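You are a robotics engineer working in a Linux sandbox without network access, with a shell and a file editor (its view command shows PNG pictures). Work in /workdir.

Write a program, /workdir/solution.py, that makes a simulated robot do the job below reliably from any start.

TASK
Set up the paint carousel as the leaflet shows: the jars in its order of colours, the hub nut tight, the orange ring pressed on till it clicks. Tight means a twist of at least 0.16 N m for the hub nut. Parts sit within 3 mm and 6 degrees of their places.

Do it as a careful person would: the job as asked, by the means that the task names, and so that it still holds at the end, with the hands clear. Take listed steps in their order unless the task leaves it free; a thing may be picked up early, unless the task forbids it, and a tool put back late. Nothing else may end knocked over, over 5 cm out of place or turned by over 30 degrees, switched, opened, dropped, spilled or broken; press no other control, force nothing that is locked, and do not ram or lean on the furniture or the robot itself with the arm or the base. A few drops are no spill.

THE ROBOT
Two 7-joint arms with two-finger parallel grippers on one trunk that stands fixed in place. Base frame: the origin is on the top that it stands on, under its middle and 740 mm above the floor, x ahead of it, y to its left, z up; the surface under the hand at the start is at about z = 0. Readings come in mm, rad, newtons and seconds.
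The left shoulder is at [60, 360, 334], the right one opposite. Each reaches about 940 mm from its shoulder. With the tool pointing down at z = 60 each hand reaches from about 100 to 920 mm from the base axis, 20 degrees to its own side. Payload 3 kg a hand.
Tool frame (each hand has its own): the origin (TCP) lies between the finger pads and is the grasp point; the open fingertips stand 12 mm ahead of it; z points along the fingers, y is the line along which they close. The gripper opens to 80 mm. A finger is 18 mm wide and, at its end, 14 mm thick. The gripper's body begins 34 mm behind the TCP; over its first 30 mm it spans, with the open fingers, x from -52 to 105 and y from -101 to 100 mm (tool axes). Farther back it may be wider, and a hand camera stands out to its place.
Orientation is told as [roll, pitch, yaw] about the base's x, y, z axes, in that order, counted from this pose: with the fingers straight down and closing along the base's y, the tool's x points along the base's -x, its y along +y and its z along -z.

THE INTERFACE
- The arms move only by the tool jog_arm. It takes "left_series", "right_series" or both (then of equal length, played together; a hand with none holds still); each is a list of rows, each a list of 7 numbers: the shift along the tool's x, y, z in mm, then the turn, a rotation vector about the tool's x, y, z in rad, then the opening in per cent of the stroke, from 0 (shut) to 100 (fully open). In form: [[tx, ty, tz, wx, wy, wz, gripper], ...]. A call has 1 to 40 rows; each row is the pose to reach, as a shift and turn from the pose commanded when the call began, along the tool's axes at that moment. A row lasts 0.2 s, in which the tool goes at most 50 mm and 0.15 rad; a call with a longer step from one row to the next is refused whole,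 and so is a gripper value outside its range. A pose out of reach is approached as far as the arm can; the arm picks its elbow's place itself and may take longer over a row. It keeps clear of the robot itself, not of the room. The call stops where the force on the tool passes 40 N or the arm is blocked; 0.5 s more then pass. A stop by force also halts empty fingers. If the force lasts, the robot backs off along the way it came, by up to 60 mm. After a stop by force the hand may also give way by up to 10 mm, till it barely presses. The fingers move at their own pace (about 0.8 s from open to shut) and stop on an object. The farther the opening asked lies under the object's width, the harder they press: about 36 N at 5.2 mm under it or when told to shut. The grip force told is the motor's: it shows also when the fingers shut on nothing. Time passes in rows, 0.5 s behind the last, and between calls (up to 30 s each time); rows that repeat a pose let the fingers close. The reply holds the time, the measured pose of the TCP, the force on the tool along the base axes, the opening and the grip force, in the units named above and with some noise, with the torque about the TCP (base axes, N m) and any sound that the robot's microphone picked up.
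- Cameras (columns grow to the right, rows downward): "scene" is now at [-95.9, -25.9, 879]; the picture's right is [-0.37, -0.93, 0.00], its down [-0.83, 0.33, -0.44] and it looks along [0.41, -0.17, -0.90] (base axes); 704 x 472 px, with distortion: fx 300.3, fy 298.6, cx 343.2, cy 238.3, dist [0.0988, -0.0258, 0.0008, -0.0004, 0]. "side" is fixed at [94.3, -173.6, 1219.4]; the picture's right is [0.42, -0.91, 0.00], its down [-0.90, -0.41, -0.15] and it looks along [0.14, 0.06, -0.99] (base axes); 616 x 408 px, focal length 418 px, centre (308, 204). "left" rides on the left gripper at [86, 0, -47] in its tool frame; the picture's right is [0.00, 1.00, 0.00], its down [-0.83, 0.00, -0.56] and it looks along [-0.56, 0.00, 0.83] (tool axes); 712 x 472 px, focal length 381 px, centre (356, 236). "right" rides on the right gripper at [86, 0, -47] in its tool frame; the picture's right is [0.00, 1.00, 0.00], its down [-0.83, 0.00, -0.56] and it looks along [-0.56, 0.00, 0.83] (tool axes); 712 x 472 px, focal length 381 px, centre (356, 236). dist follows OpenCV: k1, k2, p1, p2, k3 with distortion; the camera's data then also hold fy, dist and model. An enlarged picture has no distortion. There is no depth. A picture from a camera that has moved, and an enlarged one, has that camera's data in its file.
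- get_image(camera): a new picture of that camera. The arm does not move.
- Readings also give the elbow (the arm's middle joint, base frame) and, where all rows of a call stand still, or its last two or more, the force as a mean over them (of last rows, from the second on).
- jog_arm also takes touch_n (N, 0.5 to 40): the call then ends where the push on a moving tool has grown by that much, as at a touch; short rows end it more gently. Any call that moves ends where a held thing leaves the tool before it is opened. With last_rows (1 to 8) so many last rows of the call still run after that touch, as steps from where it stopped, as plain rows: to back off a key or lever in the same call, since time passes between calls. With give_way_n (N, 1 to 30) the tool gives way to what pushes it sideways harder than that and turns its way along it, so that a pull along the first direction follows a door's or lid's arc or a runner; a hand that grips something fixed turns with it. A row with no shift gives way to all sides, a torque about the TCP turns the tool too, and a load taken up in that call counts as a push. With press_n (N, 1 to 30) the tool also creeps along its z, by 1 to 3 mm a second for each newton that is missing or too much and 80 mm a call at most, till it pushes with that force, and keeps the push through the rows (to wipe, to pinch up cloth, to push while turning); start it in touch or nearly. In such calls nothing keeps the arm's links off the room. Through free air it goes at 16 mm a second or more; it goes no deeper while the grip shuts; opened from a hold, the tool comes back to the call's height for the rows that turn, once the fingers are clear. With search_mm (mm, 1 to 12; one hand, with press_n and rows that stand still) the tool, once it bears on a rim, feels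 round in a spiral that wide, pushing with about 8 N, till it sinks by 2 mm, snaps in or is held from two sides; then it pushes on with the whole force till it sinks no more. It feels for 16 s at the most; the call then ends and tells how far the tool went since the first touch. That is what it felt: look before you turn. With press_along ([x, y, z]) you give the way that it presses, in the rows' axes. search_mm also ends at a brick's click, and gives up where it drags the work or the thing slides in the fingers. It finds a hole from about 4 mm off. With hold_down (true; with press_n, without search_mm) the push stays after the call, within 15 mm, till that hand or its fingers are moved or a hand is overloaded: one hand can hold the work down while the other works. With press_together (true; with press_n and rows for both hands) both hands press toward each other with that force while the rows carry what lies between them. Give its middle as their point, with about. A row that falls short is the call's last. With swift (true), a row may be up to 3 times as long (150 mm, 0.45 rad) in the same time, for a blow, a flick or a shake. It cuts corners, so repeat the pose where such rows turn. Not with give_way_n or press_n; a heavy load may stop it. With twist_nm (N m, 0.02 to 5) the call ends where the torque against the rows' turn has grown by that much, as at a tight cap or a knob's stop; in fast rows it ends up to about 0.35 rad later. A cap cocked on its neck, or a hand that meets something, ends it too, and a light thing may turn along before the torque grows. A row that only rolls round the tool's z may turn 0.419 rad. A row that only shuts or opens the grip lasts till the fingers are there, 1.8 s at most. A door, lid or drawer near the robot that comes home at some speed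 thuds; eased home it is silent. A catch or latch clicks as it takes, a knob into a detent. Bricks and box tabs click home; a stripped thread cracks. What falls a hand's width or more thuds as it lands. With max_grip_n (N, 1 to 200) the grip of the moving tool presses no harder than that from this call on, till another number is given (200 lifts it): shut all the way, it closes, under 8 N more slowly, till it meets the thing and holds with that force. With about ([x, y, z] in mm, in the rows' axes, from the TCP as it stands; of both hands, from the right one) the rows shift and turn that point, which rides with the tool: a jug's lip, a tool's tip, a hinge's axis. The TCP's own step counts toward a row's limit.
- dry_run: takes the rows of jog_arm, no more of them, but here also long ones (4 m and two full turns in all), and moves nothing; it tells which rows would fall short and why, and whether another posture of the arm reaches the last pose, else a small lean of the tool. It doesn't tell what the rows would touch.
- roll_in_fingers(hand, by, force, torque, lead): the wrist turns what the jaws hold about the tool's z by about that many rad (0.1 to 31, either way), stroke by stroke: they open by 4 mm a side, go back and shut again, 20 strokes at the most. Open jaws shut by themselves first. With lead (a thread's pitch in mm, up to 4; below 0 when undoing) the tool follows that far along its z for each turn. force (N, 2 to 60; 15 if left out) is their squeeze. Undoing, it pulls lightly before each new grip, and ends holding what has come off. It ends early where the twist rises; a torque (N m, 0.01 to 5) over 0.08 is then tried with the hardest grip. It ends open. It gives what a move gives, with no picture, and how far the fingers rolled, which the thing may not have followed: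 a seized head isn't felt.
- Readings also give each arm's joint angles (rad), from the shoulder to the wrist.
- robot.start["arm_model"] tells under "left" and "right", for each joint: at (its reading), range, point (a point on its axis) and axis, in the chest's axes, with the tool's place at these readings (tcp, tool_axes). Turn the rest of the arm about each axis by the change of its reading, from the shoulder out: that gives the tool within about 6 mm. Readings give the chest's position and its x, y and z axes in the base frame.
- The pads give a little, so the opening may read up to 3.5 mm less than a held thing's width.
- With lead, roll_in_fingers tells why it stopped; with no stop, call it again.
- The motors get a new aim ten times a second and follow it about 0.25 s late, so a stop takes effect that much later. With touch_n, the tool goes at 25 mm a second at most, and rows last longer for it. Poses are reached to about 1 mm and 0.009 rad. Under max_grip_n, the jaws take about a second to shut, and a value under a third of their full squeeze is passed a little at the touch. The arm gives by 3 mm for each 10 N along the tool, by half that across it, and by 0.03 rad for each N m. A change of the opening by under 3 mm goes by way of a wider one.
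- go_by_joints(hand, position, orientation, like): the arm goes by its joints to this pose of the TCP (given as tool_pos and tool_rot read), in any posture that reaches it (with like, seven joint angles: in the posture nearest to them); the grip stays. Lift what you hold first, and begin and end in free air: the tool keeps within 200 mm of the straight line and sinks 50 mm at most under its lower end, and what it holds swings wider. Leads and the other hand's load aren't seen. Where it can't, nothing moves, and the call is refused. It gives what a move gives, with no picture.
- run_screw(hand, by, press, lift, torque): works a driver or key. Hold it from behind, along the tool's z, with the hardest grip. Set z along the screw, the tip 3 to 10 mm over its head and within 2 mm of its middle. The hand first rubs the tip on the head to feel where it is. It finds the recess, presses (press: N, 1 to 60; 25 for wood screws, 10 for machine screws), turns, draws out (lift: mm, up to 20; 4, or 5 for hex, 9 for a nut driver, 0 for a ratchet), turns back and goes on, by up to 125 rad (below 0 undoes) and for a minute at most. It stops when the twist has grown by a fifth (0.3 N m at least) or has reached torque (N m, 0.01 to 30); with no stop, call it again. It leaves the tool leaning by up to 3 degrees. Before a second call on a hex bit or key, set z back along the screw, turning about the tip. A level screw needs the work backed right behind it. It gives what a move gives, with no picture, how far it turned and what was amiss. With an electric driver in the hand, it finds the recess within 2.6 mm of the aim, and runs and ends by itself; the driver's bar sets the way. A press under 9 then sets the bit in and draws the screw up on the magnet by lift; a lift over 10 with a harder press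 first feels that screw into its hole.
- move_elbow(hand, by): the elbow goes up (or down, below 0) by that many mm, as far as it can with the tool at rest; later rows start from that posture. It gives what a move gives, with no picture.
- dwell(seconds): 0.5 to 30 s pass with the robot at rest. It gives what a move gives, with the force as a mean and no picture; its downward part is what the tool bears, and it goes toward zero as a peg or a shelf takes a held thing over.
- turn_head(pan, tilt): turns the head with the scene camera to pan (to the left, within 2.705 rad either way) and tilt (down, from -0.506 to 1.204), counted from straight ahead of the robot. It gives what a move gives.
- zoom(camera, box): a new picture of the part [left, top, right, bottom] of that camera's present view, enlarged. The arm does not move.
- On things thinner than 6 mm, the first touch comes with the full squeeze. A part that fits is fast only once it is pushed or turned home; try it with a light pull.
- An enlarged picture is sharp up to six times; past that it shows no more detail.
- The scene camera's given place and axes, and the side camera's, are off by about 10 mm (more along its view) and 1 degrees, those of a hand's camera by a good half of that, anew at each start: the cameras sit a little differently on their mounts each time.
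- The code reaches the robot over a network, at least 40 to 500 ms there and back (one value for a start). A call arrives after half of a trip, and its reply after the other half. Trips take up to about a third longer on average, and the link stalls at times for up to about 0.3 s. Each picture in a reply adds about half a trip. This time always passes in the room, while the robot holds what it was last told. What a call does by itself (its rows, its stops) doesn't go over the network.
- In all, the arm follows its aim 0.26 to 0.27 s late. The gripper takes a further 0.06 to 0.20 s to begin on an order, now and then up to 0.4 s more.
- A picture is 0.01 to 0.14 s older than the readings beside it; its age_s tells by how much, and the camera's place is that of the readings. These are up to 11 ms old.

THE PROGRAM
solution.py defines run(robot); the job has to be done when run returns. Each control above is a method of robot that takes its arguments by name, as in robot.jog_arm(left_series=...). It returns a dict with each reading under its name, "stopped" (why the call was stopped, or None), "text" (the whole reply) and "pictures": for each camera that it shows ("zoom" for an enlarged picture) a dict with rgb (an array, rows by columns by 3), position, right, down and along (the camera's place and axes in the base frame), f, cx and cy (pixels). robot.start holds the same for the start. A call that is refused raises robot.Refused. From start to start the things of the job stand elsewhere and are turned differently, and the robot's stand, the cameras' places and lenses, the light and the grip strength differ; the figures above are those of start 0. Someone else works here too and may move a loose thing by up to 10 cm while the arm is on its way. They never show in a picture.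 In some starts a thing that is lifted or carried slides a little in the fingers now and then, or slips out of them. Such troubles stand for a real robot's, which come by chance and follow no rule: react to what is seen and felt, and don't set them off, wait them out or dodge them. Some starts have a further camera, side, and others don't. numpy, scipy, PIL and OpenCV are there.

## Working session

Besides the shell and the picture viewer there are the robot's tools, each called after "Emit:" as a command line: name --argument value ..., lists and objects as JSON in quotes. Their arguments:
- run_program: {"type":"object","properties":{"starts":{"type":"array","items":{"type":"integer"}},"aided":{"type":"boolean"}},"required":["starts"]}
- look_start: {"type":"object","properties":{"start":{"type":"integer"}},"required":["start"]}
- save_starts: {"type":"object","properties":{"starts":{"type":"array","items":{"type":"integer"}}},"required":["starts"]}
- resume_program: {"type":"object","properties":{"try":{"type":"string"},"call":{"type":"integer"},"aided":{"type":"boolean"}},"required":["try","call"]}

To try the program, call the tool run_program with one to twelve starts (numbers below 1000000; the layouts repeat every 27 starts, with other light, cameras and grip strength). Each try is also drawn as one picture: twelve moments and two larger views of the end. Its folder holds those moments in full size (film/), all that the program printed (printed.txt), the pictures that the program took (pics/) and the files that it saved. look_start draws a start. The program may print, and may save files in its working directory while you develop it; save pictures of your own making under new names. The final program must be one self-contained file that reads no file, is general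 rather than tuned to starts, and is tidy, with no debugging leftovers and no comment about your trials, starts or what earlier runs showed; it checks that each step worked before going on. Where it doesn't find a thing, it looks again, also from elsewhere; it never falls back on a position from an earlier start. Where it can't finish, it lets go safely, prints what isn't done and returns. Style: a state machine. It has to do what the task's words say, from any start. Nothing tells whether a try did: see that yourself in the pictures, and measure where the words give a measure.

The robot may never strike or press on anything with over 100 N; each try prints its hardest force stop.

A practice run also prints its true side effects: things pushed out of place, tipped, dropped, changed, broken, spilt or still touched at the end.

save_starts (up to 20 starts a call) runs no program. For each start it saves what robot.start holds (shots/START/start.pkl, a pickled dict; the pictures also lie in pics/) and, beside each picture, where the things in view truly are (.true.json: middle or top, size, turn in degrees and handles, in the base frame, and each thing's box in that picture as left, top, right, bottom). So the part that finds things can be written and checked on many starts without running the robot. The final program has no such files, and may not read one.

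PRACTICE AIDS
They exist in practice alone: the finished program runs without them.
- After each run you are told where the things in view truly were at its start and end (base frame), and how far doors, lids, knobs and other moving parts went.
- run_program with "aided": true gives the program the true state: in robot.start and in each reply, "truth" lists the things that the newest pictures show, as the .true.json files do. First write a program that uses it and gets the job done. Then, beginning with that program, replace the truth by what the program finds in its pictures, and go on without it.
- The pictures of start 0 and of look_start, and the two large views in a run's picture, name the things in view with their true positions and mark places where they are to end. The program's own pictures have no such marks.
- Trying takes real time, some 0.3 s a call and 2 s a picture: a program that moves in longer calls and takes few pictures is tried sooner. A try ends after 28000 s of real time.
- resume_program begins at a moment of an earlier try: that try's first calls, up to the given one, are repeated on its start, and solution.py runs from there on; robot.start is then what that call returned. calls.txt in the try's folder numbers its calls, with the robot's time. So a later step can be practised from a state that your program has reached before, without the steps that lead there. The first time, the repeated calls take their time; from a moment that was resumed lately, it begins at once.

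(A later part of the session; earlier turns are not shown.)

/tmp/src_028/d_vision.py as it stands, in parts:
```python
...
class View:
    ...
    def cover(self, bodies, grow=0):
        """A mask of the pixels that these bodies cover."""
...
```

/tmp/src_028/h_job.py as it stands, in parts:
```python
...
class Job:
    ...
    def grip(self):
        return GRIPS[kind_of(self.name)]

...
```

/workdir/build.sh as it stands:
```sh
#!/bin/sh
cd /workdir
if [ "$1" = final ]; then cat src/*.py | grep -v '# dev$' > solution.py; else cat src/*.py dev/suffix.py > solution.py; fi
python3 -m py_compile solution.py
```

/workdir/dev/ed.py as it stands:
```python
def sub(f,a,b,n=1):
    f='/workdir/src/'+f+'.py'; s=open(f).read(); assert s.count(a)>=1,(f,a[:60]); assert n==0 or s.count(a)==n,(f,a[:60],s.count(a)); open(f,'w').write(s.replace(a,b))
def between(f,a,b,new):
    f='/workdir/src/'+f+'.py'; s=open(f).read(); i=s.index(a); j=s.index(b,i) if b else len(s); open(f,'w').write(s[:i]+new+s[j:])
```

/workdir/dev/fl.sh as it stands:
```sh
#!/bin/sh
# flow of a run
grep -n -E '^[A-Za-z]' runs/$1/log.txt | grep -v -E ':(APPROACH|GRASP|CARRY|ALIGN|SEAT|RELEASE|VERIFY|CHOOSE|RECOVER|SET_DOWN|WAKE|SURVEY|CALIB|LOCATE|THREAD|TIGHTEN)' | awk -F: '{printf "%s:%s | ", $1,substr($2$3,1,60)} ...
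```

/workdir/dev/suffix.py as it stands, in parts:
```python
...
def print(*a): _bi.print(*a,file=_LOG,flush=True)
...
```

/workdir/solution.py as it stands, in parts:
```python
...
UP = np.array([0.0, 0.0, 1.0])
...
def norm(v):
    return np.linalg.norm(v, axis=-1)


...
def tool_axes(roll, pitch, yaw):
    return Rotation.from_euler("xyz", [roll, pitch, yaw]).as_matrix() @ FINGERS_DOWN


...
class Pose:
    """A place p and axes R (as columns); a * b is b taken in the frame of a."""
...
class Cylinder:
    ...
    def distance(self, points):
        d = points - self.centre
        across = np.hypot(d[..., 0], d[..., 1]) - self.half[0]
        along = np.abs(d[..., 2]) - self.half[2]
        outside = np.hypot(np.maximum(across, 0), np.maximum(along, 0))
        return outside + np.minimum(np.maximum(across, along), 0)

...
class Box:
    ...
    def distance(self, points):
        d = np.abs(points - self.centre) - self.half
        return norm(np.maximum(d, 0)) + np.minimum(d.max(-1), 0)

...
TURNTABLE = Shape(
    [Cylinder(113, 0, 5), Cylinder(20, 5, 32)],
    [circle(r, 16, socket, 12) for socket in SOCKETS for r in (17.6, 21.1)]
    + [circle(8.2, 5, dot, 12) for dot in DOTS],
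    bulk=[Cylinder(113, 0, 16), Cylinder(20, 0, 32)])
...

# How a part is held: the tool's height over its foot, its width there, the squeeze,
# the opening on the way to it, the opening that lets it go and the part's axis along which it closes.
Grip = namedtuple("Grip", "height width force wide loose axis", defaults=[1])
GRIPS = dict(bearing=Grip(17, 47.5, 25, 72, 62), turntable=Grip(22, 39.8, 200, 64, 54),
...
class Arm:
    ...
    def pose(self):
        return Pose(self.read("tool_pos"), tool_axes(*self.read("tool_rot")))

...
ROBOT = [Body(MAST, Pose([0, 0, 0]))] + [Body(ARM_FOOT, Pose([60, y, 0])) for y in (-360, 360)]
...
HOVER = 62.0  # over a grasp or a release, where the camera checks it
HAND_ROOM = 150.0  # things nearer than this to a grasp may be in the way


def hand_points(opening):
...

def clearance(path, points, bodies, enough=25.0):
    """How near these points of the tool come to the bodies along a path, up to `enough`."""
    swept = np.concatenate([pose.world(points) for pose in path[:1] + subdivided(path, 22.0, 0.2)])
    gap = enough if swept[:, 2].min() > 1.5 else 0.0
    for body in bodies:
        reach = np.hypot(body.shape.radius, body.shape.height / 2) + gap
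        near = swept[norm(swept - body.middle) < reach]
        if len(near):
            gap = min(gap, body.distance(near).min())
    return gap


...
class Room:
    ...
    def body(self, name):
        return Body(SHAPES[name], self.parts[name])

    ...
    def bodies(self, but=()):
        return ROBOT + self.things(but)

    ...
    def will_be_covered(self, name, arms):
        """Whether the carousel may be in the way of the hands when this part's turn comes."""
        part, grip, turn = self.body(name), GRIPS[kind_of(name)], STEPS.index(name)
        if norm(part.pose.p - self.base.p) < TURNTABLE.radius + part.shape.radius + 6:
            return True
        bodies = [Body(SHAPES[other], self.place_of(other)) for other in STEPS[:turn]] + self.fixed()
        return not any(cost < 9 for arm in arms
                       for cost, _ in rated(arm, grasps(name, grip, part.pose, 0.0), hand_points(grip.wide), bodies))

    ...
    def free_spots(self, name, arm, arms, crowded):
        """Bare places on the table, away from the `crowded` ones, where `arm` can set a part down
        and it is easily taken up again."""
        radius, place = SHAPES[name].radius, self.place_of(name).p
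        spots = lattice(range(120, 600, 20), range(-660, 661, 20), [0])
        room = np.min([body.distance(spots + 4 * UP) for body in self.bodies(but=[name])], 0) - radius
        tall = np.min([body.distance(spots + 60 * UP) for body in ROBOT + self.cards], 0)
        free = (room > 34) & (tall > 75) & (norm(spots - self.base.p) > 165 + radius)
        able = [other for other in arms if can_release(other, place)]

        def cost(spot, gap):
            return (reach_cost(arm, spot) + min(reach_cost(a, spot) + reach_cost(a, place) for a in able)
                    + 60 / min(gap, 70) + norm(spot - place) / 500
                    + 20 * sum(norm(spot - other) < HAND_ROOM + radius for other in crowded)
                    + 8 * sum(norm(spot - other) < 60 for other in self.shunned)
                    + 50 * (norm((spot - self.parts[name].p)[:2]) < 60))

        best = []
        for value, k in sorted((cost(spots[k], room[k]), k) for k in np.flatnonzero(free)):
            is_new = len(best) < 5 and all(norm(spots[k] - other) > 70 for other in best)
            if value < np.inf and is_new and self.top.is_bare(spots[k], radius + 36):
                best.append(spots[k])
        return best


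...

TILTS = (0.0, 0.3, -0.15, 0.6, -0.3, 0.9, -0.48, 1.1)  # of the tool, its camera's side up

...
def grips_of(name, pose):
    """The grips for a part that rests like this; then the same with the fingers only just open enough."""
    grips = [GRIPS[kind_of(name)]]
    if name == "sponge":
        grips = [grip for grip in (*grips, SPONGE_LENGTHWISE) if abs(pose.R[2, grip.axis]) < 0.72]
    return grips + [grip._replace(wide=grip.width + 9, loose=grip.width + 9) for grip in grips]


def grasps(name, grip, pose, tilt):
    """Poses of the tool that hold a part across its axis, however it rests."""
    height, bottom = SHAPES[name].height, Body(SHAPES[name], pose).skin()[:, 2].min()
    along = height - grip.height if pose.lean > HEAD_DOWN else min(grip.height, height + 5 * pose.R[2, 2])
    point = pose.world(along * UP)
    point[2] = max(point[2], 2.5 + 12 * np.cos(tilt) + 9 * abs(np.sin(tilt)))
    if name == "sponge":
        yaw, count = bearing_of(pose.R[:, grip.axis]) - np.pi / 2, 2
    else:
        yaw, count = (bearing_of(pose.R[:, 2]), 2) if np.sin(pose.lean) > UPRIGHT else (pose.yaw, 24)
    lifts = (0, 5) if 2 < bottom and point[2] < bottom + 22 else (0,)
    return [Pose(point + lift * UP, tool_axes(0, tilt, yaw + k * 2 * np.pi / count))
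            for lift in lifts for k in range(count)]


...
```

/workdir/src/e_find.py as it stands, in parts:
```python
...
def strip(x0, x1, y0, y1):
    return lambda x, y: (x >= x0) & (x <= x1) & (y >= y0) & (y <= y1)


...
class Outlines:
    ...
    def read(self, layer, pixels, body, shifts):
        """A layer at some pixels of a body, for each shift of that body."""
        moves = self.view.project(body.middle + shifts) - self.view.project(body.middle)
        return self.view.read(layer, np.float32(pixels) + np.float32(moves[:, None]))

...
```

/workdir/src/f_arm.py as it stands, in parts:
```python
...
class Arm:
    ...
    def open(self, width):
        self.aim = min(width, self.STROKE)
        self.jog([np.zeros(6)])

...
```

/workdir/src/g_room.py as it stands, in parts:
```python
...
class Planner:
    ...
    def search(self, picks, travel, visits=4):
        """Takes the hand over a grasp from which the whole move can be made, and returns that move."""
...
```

```bash
cd /workdir && python3 - <<'E'
import re,collections
for s in (90,87):
    T=collections.OrderedDict()
    for l in open(f'runs/034_start{s}/cover.txt'):
        m=re.match(r'(\w+) (\w+) (\S+) \[.*?\] (.*) (\d+)s (\d+) dry',l)
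        r=m[4].replace('direct','D').replace('aside','A').replace(' left','l').replace(' right','r').replace(' tilt ','').replace(' open ','/')[:10]
        T.setdefault((m[1],m[2]),[]).append(f'{m[3]}:{r}({m[6]})')
    for k,v in T.items(): print(*k,' '.join(v))
E
```

```text
red r124 a-105:FAIL no ar(26) a-80:FAIL no ar(64) a-55:Ar1.10/60(37) a-30:Ar0.90/60(10) a-5:Ar0.90/60(10) a20:Ar0.90/60(8)
red r145 a-105:Ar0.60/60(14) a-80:Al-0.30/60(18) a-55:Al-0.30/60(20) a-30:Al-0.30/60(22) a-5:Al-0.30/60(21) a20:Ar0.60/60(11)
red r170 a-105:Al-0.15/60(36) a-80:Dl0.00/60(5) a-55:Dl0.00/60(6) a-30:Dl0.00/60(6) a-5:Dl0.00/60(8) a20:Ar0.60/60(57)
red r200 a-55:Dl0.00/60(5) a-30:Dl0.00/60(5) a-5:Dl0.00/60(6) a20:Ar0.30/60(5) a45:Ar0.30/60(5)
red r230 a-55:Dl0.00/60(5) a-30:Dl0.00/60(5) a-5:Dl0.00/60(6) a20:Ar0.30/60(59) a45:Ar0.30/60(57)
red mast a-75:Dr0.00/60(25) a-40:Al0.60/60(5) a0:FAIL no ar(0) a55:Ar0.60/60(5)
sponge r124 a-105:FAIL no ar(4) a-80:Al-0.48/60(7) a-55:Ar0.90/60(7) a-30:Al0.90/60(7) a-5:Ar0.90/60(7) a20:Ar0.90/74(6)
sponge r145 a-105:Al0.60/74(7) a-80:Al-0.30/60(6) a-55:Al-0.30/60(8) a-30:Al-0.30/60(7) a-5:Ar0.60/74(7) a20:Ar0.90/60(12)
sponge r170 a-105:Ar0.90/60(29) a-80:Dl0.00/60(6) a-55:Dl0.00/60(6) a-30:Dl0.00/60(7) a-5:Al0.00/74(18) a20:Ar0.60/60(35)
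sponge r200 a-55:Dl0.00/60(5) a-30:Dl0.00/60(5) a-5:Al0.00/74(8) a20:Ar0.30/74(7) a45:Ar0.30/60(7)
sponge r230 a-55:Dl0.00/60(5) a-30:Dl0.00/60(5) a-5:Dl0.00/60(6) a20:Ar0.30/74(46) a45:Ar0.30/74(46)
sponge mast a-75:Al0.60/74(16) a-40:Al-0.30/74(5) a0:Al0.90/74(5) a55:FAIL ther (4)
nut r124 a-105:FAIL no ar(6) a-80:FAIL no ar(42) a-55:FAIL no ar(62) a-30:FAIL no ar(63) a-5:FAIL no ar(53) a20:Al0.90/56(6)
nut r145 a-105:Ar-0.30/56(19) a-80:Ar-0.30/56(16) a-55:Ar-0.30/56(20) a-30:Ar-0.30/56(20) a-5:Al0.60/56(14) a20:Al0.60/56(9)
nut r170 a-105:Ar-0.15/56(42) a-80:Dr0.00/56(5) a-55:Dr0.00/56(6) a-30:Dr0.00/56(6) a-5:Dr0.00/56(8) a20:Al0.60/56(69)
nut r200 a-55:Dr0.00/56(5) a-30:Dr0.00/56(5) a-5:Dr0.00/56(6) a20:Al0.30/56(5) a45:Al0.30/56(5)
nut r230 a-55:Dr0.00/56(5) a-30:Dr0.00/56(5) a-5:Dr0.00/56(6) a20:Al0.30/56(57) a45:Al0.30/56(56)
nut mast a-75:Dr0.00/56(22) a-40:Al0.90/56(5) a0:Al0.90/56(5) a55:Ar0.60/56(5)
ring r124 a-105:Ar-0.48/80(12) a-80:Al0.90/80(17) a-55:Al0.90/80(21) a-30:Al0.90/80(21) a-5:Al0.90/80(20) a20:Al0.60/80(12)
ring r145 a-105:Ar-0.30/80(15) a-80:Ar0.60/80(14) a-55:Ar0.60/80(14) a-30:Ar-0.30/80(20) a-5:Al0.60/80(14) a20:Al0.60/80(11)
ring r170 a-105:Ar-0.15/80(28) a-80:Ar0.00/80(6) a-55:Ar0.00/80(6) a-30:Ar0.00/80(7) a-5:Ar0.00/80(8) a20:Ar0.30/80(23)
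ring r200 a-55:Ar0.00/80(5) a-30:Ar0.00/80(5) a-5:Ar0.00/80(6) a20:Al0.30/80(5) a45:Al0.30/80(5)
ring r230 a-55:Ar0.00/80(31) a-30:Ar0.00/80(31) a-5:Ar0.00/80(33) a20:Al0.30/80(59) a45:Al0.30/80(58)
ring mast a-75:Ar0.00/80(58) a-40:Al0.30/80(5) a0:Al0.90/80(5) a55:Ar0.00/80(68)
```

```bash
cd /workdir && cat > /tmp/case.py <<'E'
import sys,re
run=sys.argv[1]; L=open(f'/workdir/runs/{run}/log.txt').read().split('CASE ')
for key in sys.argv[2:]:
  for c in L:
    if c.startswith(key+' '):
        out=[]; prev=None
        for l in c.split('\n'):
            l=l.strip()
            m=re.match(r'dry (\d+) fall short: rows? ([\d, -]+)\((.*)',l)
            if m:
                t=m[3]; why='body' if 'body' in t else t.split(':')[1].split(';')[0][:25]; s=re.search(r'short by ([\d.]+) mm',t)
                l='d%s/%s %s %s %s'%(m[1],m[2].strip(),why,s and s[1].split('.')[0],'AP' if 'another posture' in t else (re.search(r'turned by (\[.*?\])',t) or ['','X'])[1])
            elif re.match(r'\d+ [\d.]+ (go_|jog)',l): l=' '.join(l.split()[2:11])
            elif l.startswith('offers') and l.endswith('[]'): l='-'
            out.append(l[:110])
        print(' | '.join(out)[:2600]); print()
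E
python3 /tmp/case.py 034_start90 'red r124 a-80' 'red r124 a-105' 'red mast a0' 'sponge mast a55'; python3 /tmp/case.py 034_start87 'nut r124 a-30'
```

```text
red r124 a-80 [  81.53 -237.88    0.  ] | PLAN red real 93 | - | PLAN red real 93 | - | - | - | - | offers -0.3 aside [('left', 60, 5, 9.6)] | d1/1  joint 2, 4 at its end (1 742 [-0.436, -0.262, 0.105] | d1/1  joint 2, 4 at its end (1 747 [-0.524, -0.035, 0.0] | d1/1  joint 2, 4 at its end (1 735 [-0.489, -0.14, 0.105] | d1/1  joint 4, 7 at its end (1 731 X | d1/1  joint 2, 4 at its end (1 753 X | offers 0.9 aside [('left', 60, 4, 13.8), ('right', 60, 4, 12.9)] | d1/1 body 710 [-0.262, 0.052, 0.0] | d1/1 body 695 [-0.07, -0.14, 0.209] | d1/1 body 686 [-0.419, 0.07, 0.297] | d1/1 body 686 X | d1/1  joint 2, 4 at its end (1 380 [-0.035, -0.157, 0.209] | d1/1  joint 2, 4 at its end (1 359 [-0.07, -0.14, 0.209] | d1/1  joint 2, 4 at its end (1 335 [-0.209, -0.244, 0.401] | d1/1  joint 2, 4 at its end (1 312 X | offers -0.48 aside [('left', 60, 6, 8.1), ('right', 60, 6, 13.2)] | d1/1  joint 2, 4 at its end (1 742 [-0.209, -0.122, 0.087] | d1/1 body 737 [-0.244, -0.07, 0.087] | d1/1 body 707 X | d1/1  joint 2, 4 at its end (1 751 [-0.175, -0.175, 0.087] | d1/1  joint 2, 4 at its end (1 759 [-0.14, 0.436, -0.244] | d1/1 body 721 X | d1/1  joint 2, 4 at its end (1 414 [-0.244, -0.07, 0.087] | d1/1  joint 2, 4 at its end (1 418 [-0.209, -0.122, 0.087] | d1/1  joint 2, 4 at its end (1 408 [-0.314, -0.349, 0.244] | d1/1  joint 2, 4 at its end (1 421 [-0.175, -0.175, 0.087] | d1/1  joint 2, 4 at its end (1 401 X | d1/1  joint 2, 4 at its end (1 423 [-0.227, 0.105, -0.087] | offers 1.1 aside [('left', 60, 3, 16.0), ('right', 60, 3, 12.1)] | d1/1  joint 2, 4 at its end (1 310 [-0.157, -0.175, 0.471] | d1/1 body 286 X | d1/1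  joint 2, 4 at its end (1 346 [-0.052, -0.105, 0.227] | d1/1 body 670 [-0.157, -0.175, 0.471] | d1/1 body 660 X | d1/1 body 683 [-0.052, -0.105, 0.227] | - | - | - | - | offers -0.3 aside [('left', 43.6, 5, 9.6)] | d1/1  joint 2, 4 at its end (1 742 [-0.436, -0.262, 0.105] | d1/1  joint 2, 4 at its end (1 747 [-0.524, -0.035, 0.0] | d1/1  joint 2, 4 at its end (1 735 [-0.489, -0.14, 0.105] | d1/1  joint 4, 7 at its end (1 731 X | d1/1  joint 2, 4 at its end (1 753 X | offers 0.9 aside [('left', 43.6, 4, 13.8), ('right', 43.6, 4, 12.9)] | d1/1 body 710 [-0.262, 0.052, 0.0] | d1/1 body 686 X | d1/1 body 695 [-0.07, -0.14, 0.209] | d1/1 body 686 [-0.419, 0.07, 0.297] | d1/1  joint 2, 4 at its end (1 380 [-0.035, -0.157, 0.209] | d1/1  joint 2, 4 at its end (1 312 X | d1/1  joint 2, 4 at its end (1 359 [-0.07, -0.14, 0.209] | d1/1  joint 2, 4 at its end (1 335 [-0.209, -0.244, 0.401] | offers -0.48 aside [('left', 43.6, 7, 8.1), ('right', 43.6, 7, 13.2

red r124 a-105 [  27.91 -240.23    0.  ] | PLAN red real 69 | - | PLAN red real 70 | - | - | - | - | offers -0.3 aside [('left', 60, 4, 11.6)] | d1/1 body 76 [-0.262, -0.035, 0.0] | d1/1 body 79 [-0.419, -0.297, 0.105] | d1/1 body 83 X | d1/1 body 83 X | - | offers -0.48 aside [('left', 60, 4, 11.4), ('right', 60, 4, 17.2)] | d1/1 body 52 [-0.209, -0.14, 0.087] | d1/1 body 59 [-0.157, -0.192, 0.087] | d1/1 body 56 X | d1/1 body 53 X | go_ l 0 [300.3, 779.8, 410.2] [-0.004, -0.006, 1.045] | d1/1  joint 2, 4 at its end (1 439 [-0.209, -0.14, 0.087] | d1/1  joint 2, 4 at its end (1 441 [-0.157, -0.192, 0.087] | d1/1  joint 2, 4 at its end (1 436 X | d1/1  joint 2, 4 at its end (1 441 [-0.175, 0.436, -0.244] | - | - | - | - | - | offers -0.3 aside [('left', 43.6, 4, 11.1)] | d1/1  joint 2, 4 at its end (1 771 [-0.419, 0.297, -0.105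] | d1/1  joint 4 at its end (1 is 766 X | d1/1  joint 2, 4 at its end (1 775 X | d1/1  joint 2, 4 at its end (1 765 [-0.419, -0.297, 0.105] | offers 0.9 aside [('left', 43.6, 1, 20.4), ('right', 43.6, 1, 20.2)] | d1/1 body 730 X | d1/1  joint 2, 4 at its end (1 398 X | offers -0.48 aside [('left', 43.6, 4, 11.4), ('right', 43.6, 4, 17.2)] | d1/1  joint 2, 4 at its end (1 765 X | d1/1  joint 2, 4 at its end (1 774 [-0.209, 0.14, -0.087] | d1/1 body 766 X | d1/1  joint 2, 4 at its end (1 781 X | d1/1  joint 2, 4 at its end (1 439 [-0.209, -0.14, 0.087] | d1/1  joint 2, 4 at its end (1 441 [-0.157, -0.192, 0.087] | d1/1  joint 2, 4 at its end (1 436 X | d1/1  joint 2, 4 at its end (1 441 [-0.175, 0.436, -0.244] | - | MAKE_ROOM red real 93 | TROUBLE no arm can get at it | 

red mast a0 [90.  0.  0.] | PLAN red real 457 | - | PLAN red real 458 | - | - | - | - | - | - | - | - | - | - | - | - | - | - | - | - | MAKE_ROOM red real 462 | TROUBLE no arm can get at it | 

sponge mast a55 [58.97 84.21  0.  ] | PLAN sponge real 747 | - | PLAN sponge real 748 | - | - | offers -0.15 aside [('left', 74, 1, 16.4), ('right', 74, 1, 13.5)] | go_ l 0 [300.9, 779.5, 410.3] [-0.003, -0.002, 1.052] | d1/1 body 657 AP | d1/1  joint 7 at its end (1 is 85 AP | d1/1 body 575 AP | REFUSED go_by_joints it found no way there; nothing moved | jog r 39 [309.3, 16.7, 237.2] [0.002, -0.112, -2.583] | jog r 12 [88.9, 90.6, 190.5] [0.003, -0.145, -1.398] | TROUBLE the right arm fell short of its aim | go_ r 0 [300.7, -779.8, 410.0] [-0.002, 0.0, -1.049] | 

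nut r124 a-30 [165.66 299.     0.  ] | PLAN nut real 148 | - | PLAN nut real 148 | - | - | - | - | offers -0.3 aside [('right', 56, 5, 10.3)] | d1/1 body 748 [-0.087, 0.506, 0.105] | d1/1 body 783 [0.157, 0.489, 0.0] | d1/1 body 795 X | d1/1  joint 2, 4 at its end (1 771 X | d1/1 body 727 [0.035, 0.506, 0.105] | offers 0.9 aside [('left', 56, 7, 13.0), ('right', 56, 7, 14.5)] | d1/1 body 125 [0.0, 0.209, 0.14] | d1/1 body 56 [-0.052, 0.209, 0.14] | d1/1 body 263 [-0.07, 0.14, 0.209] | d1/1 body 76 [-0.105, 0.506, 0.0] | d1/1 body 229 [0.07, 0.209, 0.14] | d1/1 body 55 [-0.105, 0.192, 0.14] | d1/1  joint 2, 4 at its end (1 287 [0.506, 0.105, 0.0] | d1/1 body 11 [0.0, 0.227, 0.14] | d1/1 body 17 [-0.052, 0.209, 0.14] | d1/1 body 56 X | d1/1 body 18 [0.017, 0.262, 0.0] | d1/1 body 699 [0.122, 0.192, 0.14] | d1/1 body 649 [0.07, 0.209, 0.14] | d1/1 body 721 [0.506, 0.105, 0.0] | offers -0.48 aside [('left', 56, 6, 12.9), ('right', 56, 6, 7.3)] | d1/1 body 543 [-0.035, 0.244, 0.087] | d1/1  joint 2, 7 at its end (1 514 [0.087, 0.244, 0.0] | d1/1 body 570 [0.035, 0.244, 0.087] | d1/1  joint 2, 4 at its end (1 765 [0.471, 0.227, 0.0] | d1/1  joint 2, 7 at its end (1 488 [0.017, 0.262, 0.0] | d1/1  joint 4, 7 at its end (1 752 X | d1/1  joint 2, 4 at its end (1 304 [0.087, 0.244, 0.0] | d1/1  joint 2, 4 at its end (1 319 [-0.035, 0.244, 0.087] | d1/1  joint 2, 4 at its end (1 283 [0.017, 0.262, 0.0] | d1/1  joint 2, 4 at its end (1 332 [0.035, 0.244, 0.087] | d1/1  joint 2, 4 at its end (1 255 X | d1/1  joint 2, 4 at its end (1 342 [0.471, 0.227, 0.0] | - | - | - | - | - | offers -0.3 aside [('right', 40, 5, 10.3)] | d1/1 body 748 [-0.087, 0.506, 0.105] | d1/1 body 783 [0.157, 0.489, 0.0] | d1/1 body 795 X | d1/1  joint 2, 4 at its end (1 771 X | d1/1 body 727 [0.035, 0.506, 0.105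] | offers 0.9 aside [('left', 40, 8, 13.0), ('right', 40, 7, 14.5)] | d1/1 body 125 [0.0, 0.209, 0.14] | d1/1  joint 2, 4 at its end (1 287 [0.506, 0.105, 0.0] | d1/1 body 76 [-0.105, 0.506, 0.0] | d1/1 body 56 [-0.052, 0.209, 0.14] | d1/1 body 263 [-0.07, 0.14, 0.209] | d1/1 body 229 [0.07, 0.209, 0.14] | d1/1 body 55 [-0.105, 0.192, 0.14] | d1/1 body 96 X | d1/1 body 721 [0.506, 0.105, 0.0] | d1/1 body 11 [0.0, 0.227, 0.14] | d1/1 body 17 [-0.052, 0.209, 0.14] | d1/1 body 56 X | d1/1 body 18 [0.017, 0.262, 0.0] | d1/1 body 699 [0.122, 0.192, 0.14] | d1/1 body 649 [0.07, 0.209, 0.14] | offers -0.48 aside [('left', 40, 6, 12.9), ('right', 40, 6, 7.3)] | d1/1 body 543 [-0.035, 0.244, 0.087] | d1/1  joint 2, 7 at its end (1 514 [0.087, 0.244, 0.0] | d1/1 body 570 [0.035, 0.244, 0.087] | 
```

```bash
cd /workdir && cat dev/selfc.py | head -70; cat dev/kin0.py | head -60
```

```text
exec(open('dev/base0.py').read()); exec(open('dev/kin0.py').read())
np.set_printoptions(precision=2,suppress=True,linewidth=200)
st=pickle.load(open('shots/0/start.pkl','rb')); K={h:Kin(st,h) for h in('left','right')}
def unit(v): return v/np.linalg.norm(v,axis=-1,keepdims=True)
def balls(k,q):
    p,R,P,A=k.fk(q); s=-k.side
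    S,U,E,W,F=P[:,1],P[:,2],P[:,3],P[:,4],P[:,6]; a2=A[:,1]*s;a4=A[:,3]*s;a6=A[:,5]*s; f=A[:,4]*s; z=R[:,:,2]; up=np.array([0,0,1.])
    near=[(S-up*170,60),(S-up*110-a2*20,60),(S-up*50-a2*55,58),(S-a2*75,57),(S,57),(S+a2*75,57),(S+.2*(U-S)+a2*55,58),(S+.4*(U-S)+a2*15,60),(S+.6*(U-S),58)]
    mid=[(S+.8*(U-S),58),(E+a4*55,57),(E-a4*55,57),(W-f*290,58),(W-f*220,56),(W-f*165+a6*35,48)]
    far=[(W-f*110+a6*80,32),(W-f*60+a6*85,36),(W+a6*75,55),(W,54),(F-z*115,52),(F-z*75,48),(F-z*35,48)]
    far+=[(p+R@np.array([x,y,zz]),r) for x,y,zz,r in [(0,y,zz,26) for y in(-76,-38,0,38,76) for zz in(-58,-85)]+[(82,0,-55,24),(45,0,-65,24),(-28,0,-60,24),(0,45,-12,14),(0,-45,-12,14)]]
    f=lambda L:(np.stack([c for c,r in L],1),np.array([r for c,r in L]))
    return f(near),f(mid),f(far)
def gap(a,b):
    d=np.linalg.norm(a[0][:,:,None]-b[0][:,None],axis=-1)-a[1][:,None]-b[1]; d=d.reshape(len(d),-1); return d.min(1),np.unravel_index(d.argmin(1),(len(a[1]),len(b[1])))
S=pickle.load(open('runs/009_start0/S.pkl','rb'))
for s in S:
    h=s['h']; o='left' if h=='right' else 'right'
    n,m,f=balls(K[h],np.array([s['q']])); no,mo,fo=balls(K[o],np.array([s['qo']]))
    pole=(np.array([[[-7-.183*(z-104),0,z] for z in range(104,900,20)]]),np.full(40,14.))
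    b0=lambda sg:(np.array([[[60,sg*360,70],[0,sg*360,60],[-30,sg*360,50]]]),np.array([75,85,80.]))
    cat=lambda *a:(np.concatenate([x[0] for x in a],1),np.concatenate([x[1] for x in a]))
    g=[gap(f,n),gap(cat(m,f),pole),gap(f,b0(K[h].side)),gap(cat(m,f),cat(no,mo,b0(K[o].side)))]
    if h=='right' or 'other' in str(s['why']): print(h[0],np.round(s['p']),[(int(x[0][0]),int(x[1][0][0]),int(x[1][1][0])) for x in g],'other' if 'other' in str(s['why']) else 'body' if 'body' in str(s['why']) else 'joint')
def skew_rot(axis, q):
    K=np.array([[0,-axis[2],axis[1]],[axis[2],0,-axis[0]],[-axis[1],axis[0],0]])
    return np.eye(3)+np.sin(q)[:,None,None]*K+(1-np.cos(q))[:,None,None]*(K@K)
class Kin:
    def __init__(s,start,h):
        m=start['arm_model'][h]; c=np.array(start['chest position'])
        s.at=np.array(m['at']); s.lo,s.hi=np.array(m['range']).T
        s.pt=np.array(m['point'])+c; s.ax=np.array(m['axis'],float); s.ax/=np.linalg.norm(s.ax,axis=1)[:,None]
        s.tcp=np.array(m['tcp'])+c; s.Rt=np.array(m['tool_axes']).T; s.side=1 if h=='left' else -1
    def fk(s,q):
        q=np.atleast_2d(q); n=len(q); R=np.tile(np.eye(3),(n,1,1)); t=np.zeros((n,3)); P=[];A=[]
        for j in range(7):
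            P.append(R@s.pt[j]+t); A.append(R@s.ax[j])
            R=R@skew_rot(s.ax[j],q[:,j]-s.at[j]); t=P[-1]-R@s.pt[j]
        return R@s.tcp+t,R@s.Rt,np.stack(P,1),np.stack(A,1)
    def ik(s,p,R,q3,q=None,it=25):
        p=np.atleast_2d(p).astype(float); R=R.reshape(-1,3,3); n=len(p)
        if q is None:
            az=-s.side*np.arctan2(p[:,1]-s.pt[0,1],p[:,0]-s.pt[0,0])
            q=np.tile([0,0.1,0,2.2,0,0.85,0.],(n,1)); q[:,0]=az-q3; q[:,2]=q3
            _,R1,_,_=s.fk(q); D=R1.transpose(0,2,1)@R
            a=np.arctan2(D[:,1,0]-D[:,0,1],D[:,0,0]+D[:,1,1])*np.sign(s.ax[6]@s.Rt[:,2])
            mid=(s.lo[6]+s.hi[6])/2; q[:,6]=(a-mid+np.pi)%(2*np.pi)-np.pi+mid
        q=q.copy(); free=[0,1,3,4,5,6]
        for i in range(it):
            p1,R1,P,A=s.fk(q)
            e=np.concatenate([(p-p1)/300,Rot.from_matrix(R@R1.transpose(0,2,1)).as_rotvec()],1)
            J=np.concatenate([np.cross(A,p1[:,None]-P)/300,A],2)[:,free].transpose(0,2,1)
            d=np.linalg.solve(J.transpose(0,2,1)@J+1e-3*np.eye(6),(J.transpose(0,2,1)@e[:,:,None]))[:,:,0]
            d*=np.minimum(1,0.5/np.maximum(np.abs(d).max(1),1e-9))[:,None]
            q[:,free]+=d; q=np.clip(q,s.lo,s.hi)
        ok=(np.linalg.norm(e[:,:3],axis=1)*300<1)&(np.linalg.norm(e[:,3:],axis=1)<0.005)
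        return q,ok
def jgo(b,h,p,rpy,q3s=(0,-.4,.4,-.8,.8,-1.2,1.2)):
    k=Kin(b.r.start,h); R=rot_of(rpy); n=len(q3s)
    q,ok=k.ik(np.tile(p,(n,1)),np.tile(R,(n,1,1)),np.array(q3s))
    for qi in q[ok]:
        try:
            t0=b.last['clock']
            r=b.call('go_by_joints',hand=h,position=[float(x) for x in p],orientation=[float(x) for x in rpy],like=[float(x) for x in qi])
            print('  like',np.round(qi,2),'got',r[h+'_joint angles'],'err',np.round(np.array(r[h+'_tool_pos'])-p,1),'dt',round(r['clock']-t0,1))
            return r
        except b.r.Refused as e: print('  refused',np.round(qi,2),e)
    print('  NO WAY',h,p,rpy,ok)
def jview(b,h,P,dist,yaw,pitch=0,size=None,tag=''):
    R=rot_of([0,pitch,yaw]); c=np.array(P,float)-dist*(R@np.array([-.5627,0,.8267]))
    p=c-R@np.array([86,0,-47.])
    if jgo(b,h,p,[0,pitch,yaw]) is None: return
    rd=b.call('dwell',seconds=0.5)
    r=b.call('get_image',camera=h) if size is None else b.zoom_at(h,P,size)
    pic=list(r['pictures'].values())[0]
    b.log.append(dict(hand=h,tag=tag,pic=pic,truth=r.get('truth'),read={k:v for k,v in rd.items() if k not in('pictures','text')}))
    pickle.dump(b.log,open('log.pkl','wb'))
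```

```bash
cd /workdir && cat > /tmp/e.py <<'E'
exec(open('dev/ed.py').read())
sub('c_kit','''# How a part is held: the tool's height over its foot, its width there, the squeeze,
# the opening on the way to it, the opening that lets it go and the part's axis along which it closes.
Grip = namedtuple("Grip", "height width force wide loose axis", defaults=[1])''',
'''# How a part is held: the tool's height over its foot, its width there, the squeeze, the opening on the
# way to it, the opening that lets it go, the part's axis along which it closes and how far a tilted tool stays back.
Grip = namedtuple("Grip", "height width force wide loose axis shy", defaults=[1, 0])''')
sub('g_room','''HAND_ROOM = 150.0  # things nearer than this to a grasp may be in the way
''','''HAND_ROOM = 150.0  # things nearer than this to a grasp may be in the way
ROBOT_ROOM = 130.0  # nearer than this to the robot's body, the arms refuse many grasps
''')
sub('g_room','''        if norm(part.pose.p - self.base.p) < TURNTABLE.radius + part.shape.radius + 6:
            return True
''','''        gap = norm(part.pose.p - self.base.p) - TURNTABLE.radius - part.shape.radius
        if gap < 6 or gap < HAND_ROOM and distance_to(ROBOT, part.pose.p) < ROBOT_ROOM:
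            return True
''')
sub('g_room','''        room = np.min([body.distance(spots + 4 * UP) for body in self.bodies(but=[name])], 0) - radius
        tall = np.min([body.distance(spots + 60 * UP) for body in ROBOT + self.cards], 0)
        free = (room > 34) & (tall > 75) & (norm(spots - self.base.p) > 165 + radius)
''','''        room = distance_to(self.bodies(but=[name]), spots + 4 * UP) - radius
        free = ((room > 34) & (distance_to(ROBOT + self.cards, spots + 60 * UP) > 75)
                & (distance_to(ROBOT, spots) > ROBOT_ROOM + 4) & (norm(spots - self.base.p) > 165 + radius))
''')
sub('g_room','''def clearance(path, points''','''def distance_to(bodies, points):
    return np.min([body.distance(points) for body in bodies], 0)


def clearance(path, points''')
sub('g_room','TILTS = (0.0, 0.3, -0.15, 0.6, -0.3, 0.9, -0.48, 1.1)','TILTS = (0.0, 0.3, -0.15, 0.6, -0.3, 0.9, -0.48, -0.62, 1.0, 1.1)')
sub('g_room','''    """The grips for a part that rests like this; then the same with the fingers only just open enough."""''','''    """The grips for a part that rests like this; then the same by the fingertips, only just open enough."""''')
sub('g_room','loose=grip.width + 9) for grip in grips]','loose=grip.width + 9, shy=10) for grip in grips]')
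sub('g_room','''    return [Pose(point + lift * UP, tool_axes(0, tilt, yaw + k * 2 * np.pi / count))
            for lift in lifts for k in range(count)]''','''    turns = [tool_axes(0, tilt, yaw + k * 2 * np.pi / count) for k in range(count)]
    return [Pose(point + lift * UP - grip.shy * abs(np.sin(tilt)) * axes[:, 2], axes) for lift in lifts for axes in turns]''')
E
python3 /tmp/e.py && ./build.sh && cat dev/cover.py >> solution.py && cat >> solution.py <<'E'
ONLY=['red r124 a-105','red r124 a-80','red r124 a-55','red mast a0','sponge r124 a-105','sponge mast a55']+['nut r124 a%d'%a for a in (-105,-80,-55,-30,-5)]
E
python3 /tmp/t8.py 35 37 2>&1 | tail
```

```text
35 30s bearing l t0.0 c12 | nut l t0.0 c7 ->400,400 | red l t0.0 c4 ->320,120 | yellow r t-0.1 c7 ->480,-260 | sponge r t0.0 c5 ->500,60 | cup l t0.0 c4 ->500,220 | orange r t0.0 c5 ->320,120 | purple r t0.0 c9 | sponge l t0.0 c11
37 37s bearing l t0.0 c12 | nut l t0.0 c5 ->400,360 | red r t-0.1 c18 ->500,100 | orange l t0.0 c4 ->560,400 | yellow r t0.0 c4 ->460,-280 | teal l t0.0 c5 ->400,260 | pink l t-0.1 c14 ->480,400 | white l t0.0 c4 ->220,0 | scrubber r t0.0 c4 ->320,260 | green l t0.0 c9 | sponge l t0.0 c11 | scrubber l t0.0 c10
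```

Emit:
run_program --starts '[90,87]' --aided true

```text
start 90: the program ran to its end; ended at 181 s after 148 calls; force stops 0; side effects: none; picture: runs/035_start90/film.png
truly, at the start (base frame, mm): thrust bearing middle [496.0, -192.0, 6.0], turned -23.0 degrees; turntable middle [368.0, -505.0, 16.0], turned -159.0 degrees; red paint jar middle [84.0, 208.0, 21.0], turned 163.0 degrees; orange paint jar middle [285.0, 154.0, 21.0], turned 133.0 degrees; yellow paint jar middle [289.0, 74.0, 21.0], turned 111.0 degrees; green paint jar middle [252.0, 302.0, 21.0], turned 21.0 degrees; teal paint jar middle [355.0, 216.0, 21.0], turned -161.0 degrees; blue paint jar middle [363.0, 60.0, 21.0], turned -51.0 degrees; purple paint jar middle [181.0, 81.0, 21.0], turned -64.0 degrees; pink paint jar middle [543.0, 244.0, 21.0], turned 41.0 degrees; brown paint jar middle [357.0, 294.0, 21.0], turned 113.0 degrees; black paint jar middle [476.0, 306.0, 21.0], turned -91.0 degrees; grey paint jar middle [448.0, 52.0, 21.0], turned 151.0 degrees; white paint jar middle [568.0, 72.0, 21.0], turned 101.0 degrees; rinse cup middle [534.0, 372.0, 28.0], turned -9.0 degrees; brush scrubber middle [182.0, 167.0, 24.0], turned 16.0 degrees
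truly, at the end (base frame, mm): thrust bearing middle [496.0, -192.0, 6.0], turned -23.0 degrees; turntable middle [368.0, -505.0, 16.0], turned -159.0 degrees; red paint jar middle [84.0, 208.0, 21.0], turned 163.0 degrees; orange paint jar middle [285.0, 154.0, 21.0], turned 133.0 degrees; yellow paint jar middle [289.0, 74.0, 21.0], turned 111.0 degrees; green paint jar middle [252.0, 302.0, 21.0], turned 21.0 degrees; teal paint jar middle [355.0, 216.0, 21.0], turned -161.0 degrees; blue paint jar middle [363.0, 60.0, 21.0], turned -51.0 degrees; purple paint jar middle [181.0, 81.0, 21.0], turned -64.0 degrees; pink paint jar middle [543.0, 244.0, 21.0], turned 41.0 degrees; brown paint jar middle [357.0, 294.0, 21.0], turned 113.0 degrees; black paint jar middle [476.0, 306.0, 21.0], turned -91.0 degrees; grey paint jar middle [448.0, 52.0, 21.0], turned 151.0 degrees; white paint jar middle [568.0, 72.0, 21.0], turned 101.0 degrees; rinse cup middle [534.0, 372.0, 28.0], turned -9.0 degrees; brush scrubber middle [182.0, 167.0, 24.0], turned 16.0 degrees

start 87: the program ran to its end; ended at 219 s after 205 calls; force stops 0; side effects: none; picture: runs/035_start87/film.png
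truly, at the start (base frame, mm): thrust bearing middle [270.0, -246.0, 6.0], turned 52.0 degrees; turntable middle [317.0, -495.0, 16.0], turned -25.0 degrees; red paint jar middle [407.0, 303.0, 21.0], turned 59.0 degrees; orange paint jar middle [255.0, -96.0, 21.0], turned -11.0 degrees; yellow paint jar middle [244.0, 290.0, 21.0], turned -171.0 degrees; green paint jar middle [287.0, 187.0, 21.0], turned 154.0 degrees; teal paint jar middle [172.0, 225.0, 21.0], turned -63.0 degrees; blue paint jar middle [232.0, 45.0, 21.0], turned 20.0 degrees; purple paint jar middle [304.0, 112.0, 21.0], turned 68.0 degrees; pink paint jar middle [497.0, -216.0, 21.0], turned -121.0 degrees; brown paint jar middle [572.0, 115.0, 21.0], turned -124.0 degrees; black paint jar middle [455.0, 129.0, 21.0], turned 102.0 degrees; grey paint jar middle [527.0, 313.0, 21.0], turned 68.0 degrees; white paint jar middle [117.0, 110.0, 21.0], turned 87.0 degrees; rinse cup middle [334.0, 21.0, 28.0], turned 91.0 degrees; brush scrubber middle [336.0, 368.0, 24.0], turned 57.0 degrees
truly, at the end (base frame, mm): thrust bearing middle [270.0, -246.0, 6.0], turned 52.0 degrees; turntable middle [317.0, -495.0, 16.0], turned -25.0 degrees; red paint jar middle [407.0, 303.0, 21.0], turned 59.0 degrees; orange paint jar middle [255.0, -96.0, 21.0], turned -11.0 degrees; yellow paint jar middle [244.0, 290.0, 21.0], turned -171.0 degrees; green paint jar middle [287.0, 187.0, 21.0], turned 154.0 degrees; teal paint jar middle [172.0, 225.0, 21.0], turned -63.0 degrees; blue paint jar middle [232.0, 45.0, 21.0], turned 20.0 degrees; purple paint jar middle [304.0, 112.0, 21.0], turned 68.0 degrees; pink paint jar middle [497.0, -216.0, 21.0], turned -121.0 degrees; brown paint jar middle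 [572.0, 115.0, 21.0], turned -124.0 degrees; black paint jar middle [455.0, 129.0, 21.0], turned 102.0 degrees; grey paint jar middle [527.0, 313.0, 21.0], turned 68.0 degrees; white paint jar middle [117.0, 110.0, 21.0], turned 87.0 degrees; rinse cup middle [334.0, 21.0, 28.0], turned 91.0 degrees; brush scrubber middle [336.0, 368.0, 24.0], turned 57.0 degrees
```

```bash
cd /workdir; ./build.sh; cat runs/035_start90/cover.txt runs/035_start87/cover.txt
```

```text
red r124 a-105 [  28. -240.] aside right tilt -0.62 open 60 20s 19 dry
red r124 a-80 [  82. -238.] aside left tilt -0.62 open 60 19s 30 dry
red r124 a-55 [ 131. -258.] aside left tilt -0.62 open 60 23s 37 dry
red mast a0 [90.  0.] aside left tilt 0.90 open 60 5s 5 dry
sponge r124 a-105 [  25. -228.] FAIL no arm can get at it 6s 4 dry
sponge mast a55 [59. 84.] aside right tilt 0.60 open 60 7s 7 dry
nut r124 a-105 [ 28. 242.] FAIL no arm can get at it 18s 6 dry
nut r124 a-80 [ 81. 240.] aside left tilt 0.90 open 40 20s 29 dry
nut r124 a-55 [130. 260.] aside right tilt 0.90 open 40 31s 46 dry
nut r124 a-30 [166. 299.] aside left tilt 0.90 open 40 28s 42 dry
nut r124 a-5 [182. 349.] aside left tilt 0.90 open 40 26s 37 dry
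```

```bash
cd /workdir; for s in 91 93 94; do dev/fl.sh 033_start$s 1200; done; grep -n -B12 -A3 TROUBLE runs/033_start93/log.txt | cut -c1-220 | head -40;  grep -n -B4 -A3 TROUBLE runs/033_start94/log.txt | cut -c1-220 | head -20
```

```text
34:P bearing | 67:P nut | 99:P red | 147:P orange | 182:P yellow | 215:P pink | 261:P scrubber | 293:P turntable | 329:P nut | 416:P red | 451:P orange | 486:P yellow | 521:P green | 556:P teal | 592:P blue | 627:P purple | 664:P pink | 700:P brown | 735:P black | 774:P grey | 812:P white | 847:P sponge | 881:P cup | 914:P scrubber | 947:P ring | 968:SNAP_ON ring | 980:INSPECT ring | 1003:FINISH ring | 1005:All parts are in their places. | 1006:END calls 731 dry 181 | 

34:P bearing | 66:bearing it is not seen in its place | 69:SEARCH bearing | 150:P bearing | 171:P yellow | 203:P black | 235:P sponge | 272:P ring | 304:P turntable | 340:P nut | 430:P red | 465:P orange | 500:P yellow | 537:P green | 573:P teal | 608:P blue | 643:P purple | 681:P pink | 720:P brown | 756:P black | 791:P grey | 826:P white | 863:P sponge | 898:P cup | 932:P scrubber | 965:P ring | 986:SNAP_ON ring | 998:INSPECT ring | 1021:P turntable | 1033:CENTRE turntable | 1042:INSPECT turntable | 1065:FINISH turntable | 1067:All parts are in their places. | 1068:END calls 786 dry 190 | 

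34:SEARCH orange | 56:P bearing | 91:P nut | 126:P orange | 166:P yellow | 218:P teal | 254:P sponge | 287:P ring | 319:P turntable | 352:P nut | 432:P red | 447:P red | 494:P red | 529:P orange | 538:orange it is no longer where it was | 541:SEARCH orange | 561:P orange | 595:P yellow | 632:P green | 668:P teal | 704:P blue | 743:P purple | 778:P pink | 813:P brown | 848:P black | 890:P grey | 925:P white | 960:P sponge | 995:P cup | 1031:P scrubber | 1068:P ring | 1089:SNAP_ON ring | 1101:INSPECT ring | 1124:FINISH ring | 1126:All parts are in their places. | 1127:END calls 832 dry 239 | 

53-   slid 0.64 0.67 0.39 0.71 0.37
54-SEAT bearing real 151
55-    52 117.7 jog l 5 {'touch_n': 4} [370.7, -11.7, 99.3] [0.003, 0.002, -1.569] F [-0.2, 0.2, -2.0] Mz 0.0 o 46.9 q3 0.099
56-    53 119.4 jog l 5 {'touch_n': 4} [370.2, -10.9, 81.1] [-0.007, -0.005, -1.569] F [0.0, -0.5, -1.3] Mz 0.02 o 46.9 q3 0.106
57-    54 121.8 jog l 8 {'touch_n': 4} [367.7, -10.9, 67.7] [0.002, 0.003, -1.578] F [0.7, -0.8, 0.1] Mz 0.02 o 46.9 q3 0.089 stopped in row 8 (left hand): the force on the tool changed by as much as was asked; the comma
58-   seat [-1.83 -0.27  0.1 ]
59-RELEASE bearing real 156
60-    55 123.0 jog l 1  [367.7, -10.8, 67.6] [0.002, 0.003, -1.578] F [-0.2, -0.2, 0.2] Mz -0.01 o 62.1 q3 0.089
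61-    56 124.9 jog l 6  [366.9, -10.1, 129.8] [0.002, 0.003, -1.578] F [0.0, -0.3, 0.9] Mz -0.01 o 62.1 q3 0.124
62-VERIFY bearing real 158
63-    pic 13 left ('TRUE', [367.0, -12.0, 55.0], -172.0, 9, 'in tool', [-2.1, -0.0, 74.8])
64-   recognise bearing [366.3  -14.09  45.  ] [-3.23 -4.12  0.  ] 0.000 q 0.42 n 102 [-0.6  -0.07  0.2 ] 1.44035
65:  TROUBLE it is not seen in its place
66-bearing: it is not seen in its place
67-RECOVER bearing real 159
68-    58 126.8 jog l 1  [366.8, -10.2, 129.7] [0.002, 0.003, -1.578] F [0.2, -0.7, 0.0] Mz 0.0 o 72.3 q3 0.124
533-APPROACH orange real 627
534-    428 713.3 jog l 4  [458.9, 580.6, 95.8] [0.002, 0.0, -0.262] F [0.0, 0.5, 0.1] Mz 0.0 o 59.9 q3 -0.159
535-    pic 61 left ('TRUE', [544.0, 590.0, 21.0], -104.0, 0, 'in tool', [-79.8, 31.0, 74.9])
536-   recognise orange [465.68 585.95   0.  ] [5.63 5.66 0.  ] 0.000 q 0.02 n 128 [-0.23  0.05 -0.03] 2.9394615
537:  TROUBLE it is no longer where it was
538-orange: it is no longer where it was
539-RECOVER orange real 629
540-    430 714.5 jog l 1  [459.0, 580.6, 95.8] [0.002, 0.0, -0.262] F [0.3, -0.4, -0.6] Mz -0.01 o 59.9 q3 -0.159
```

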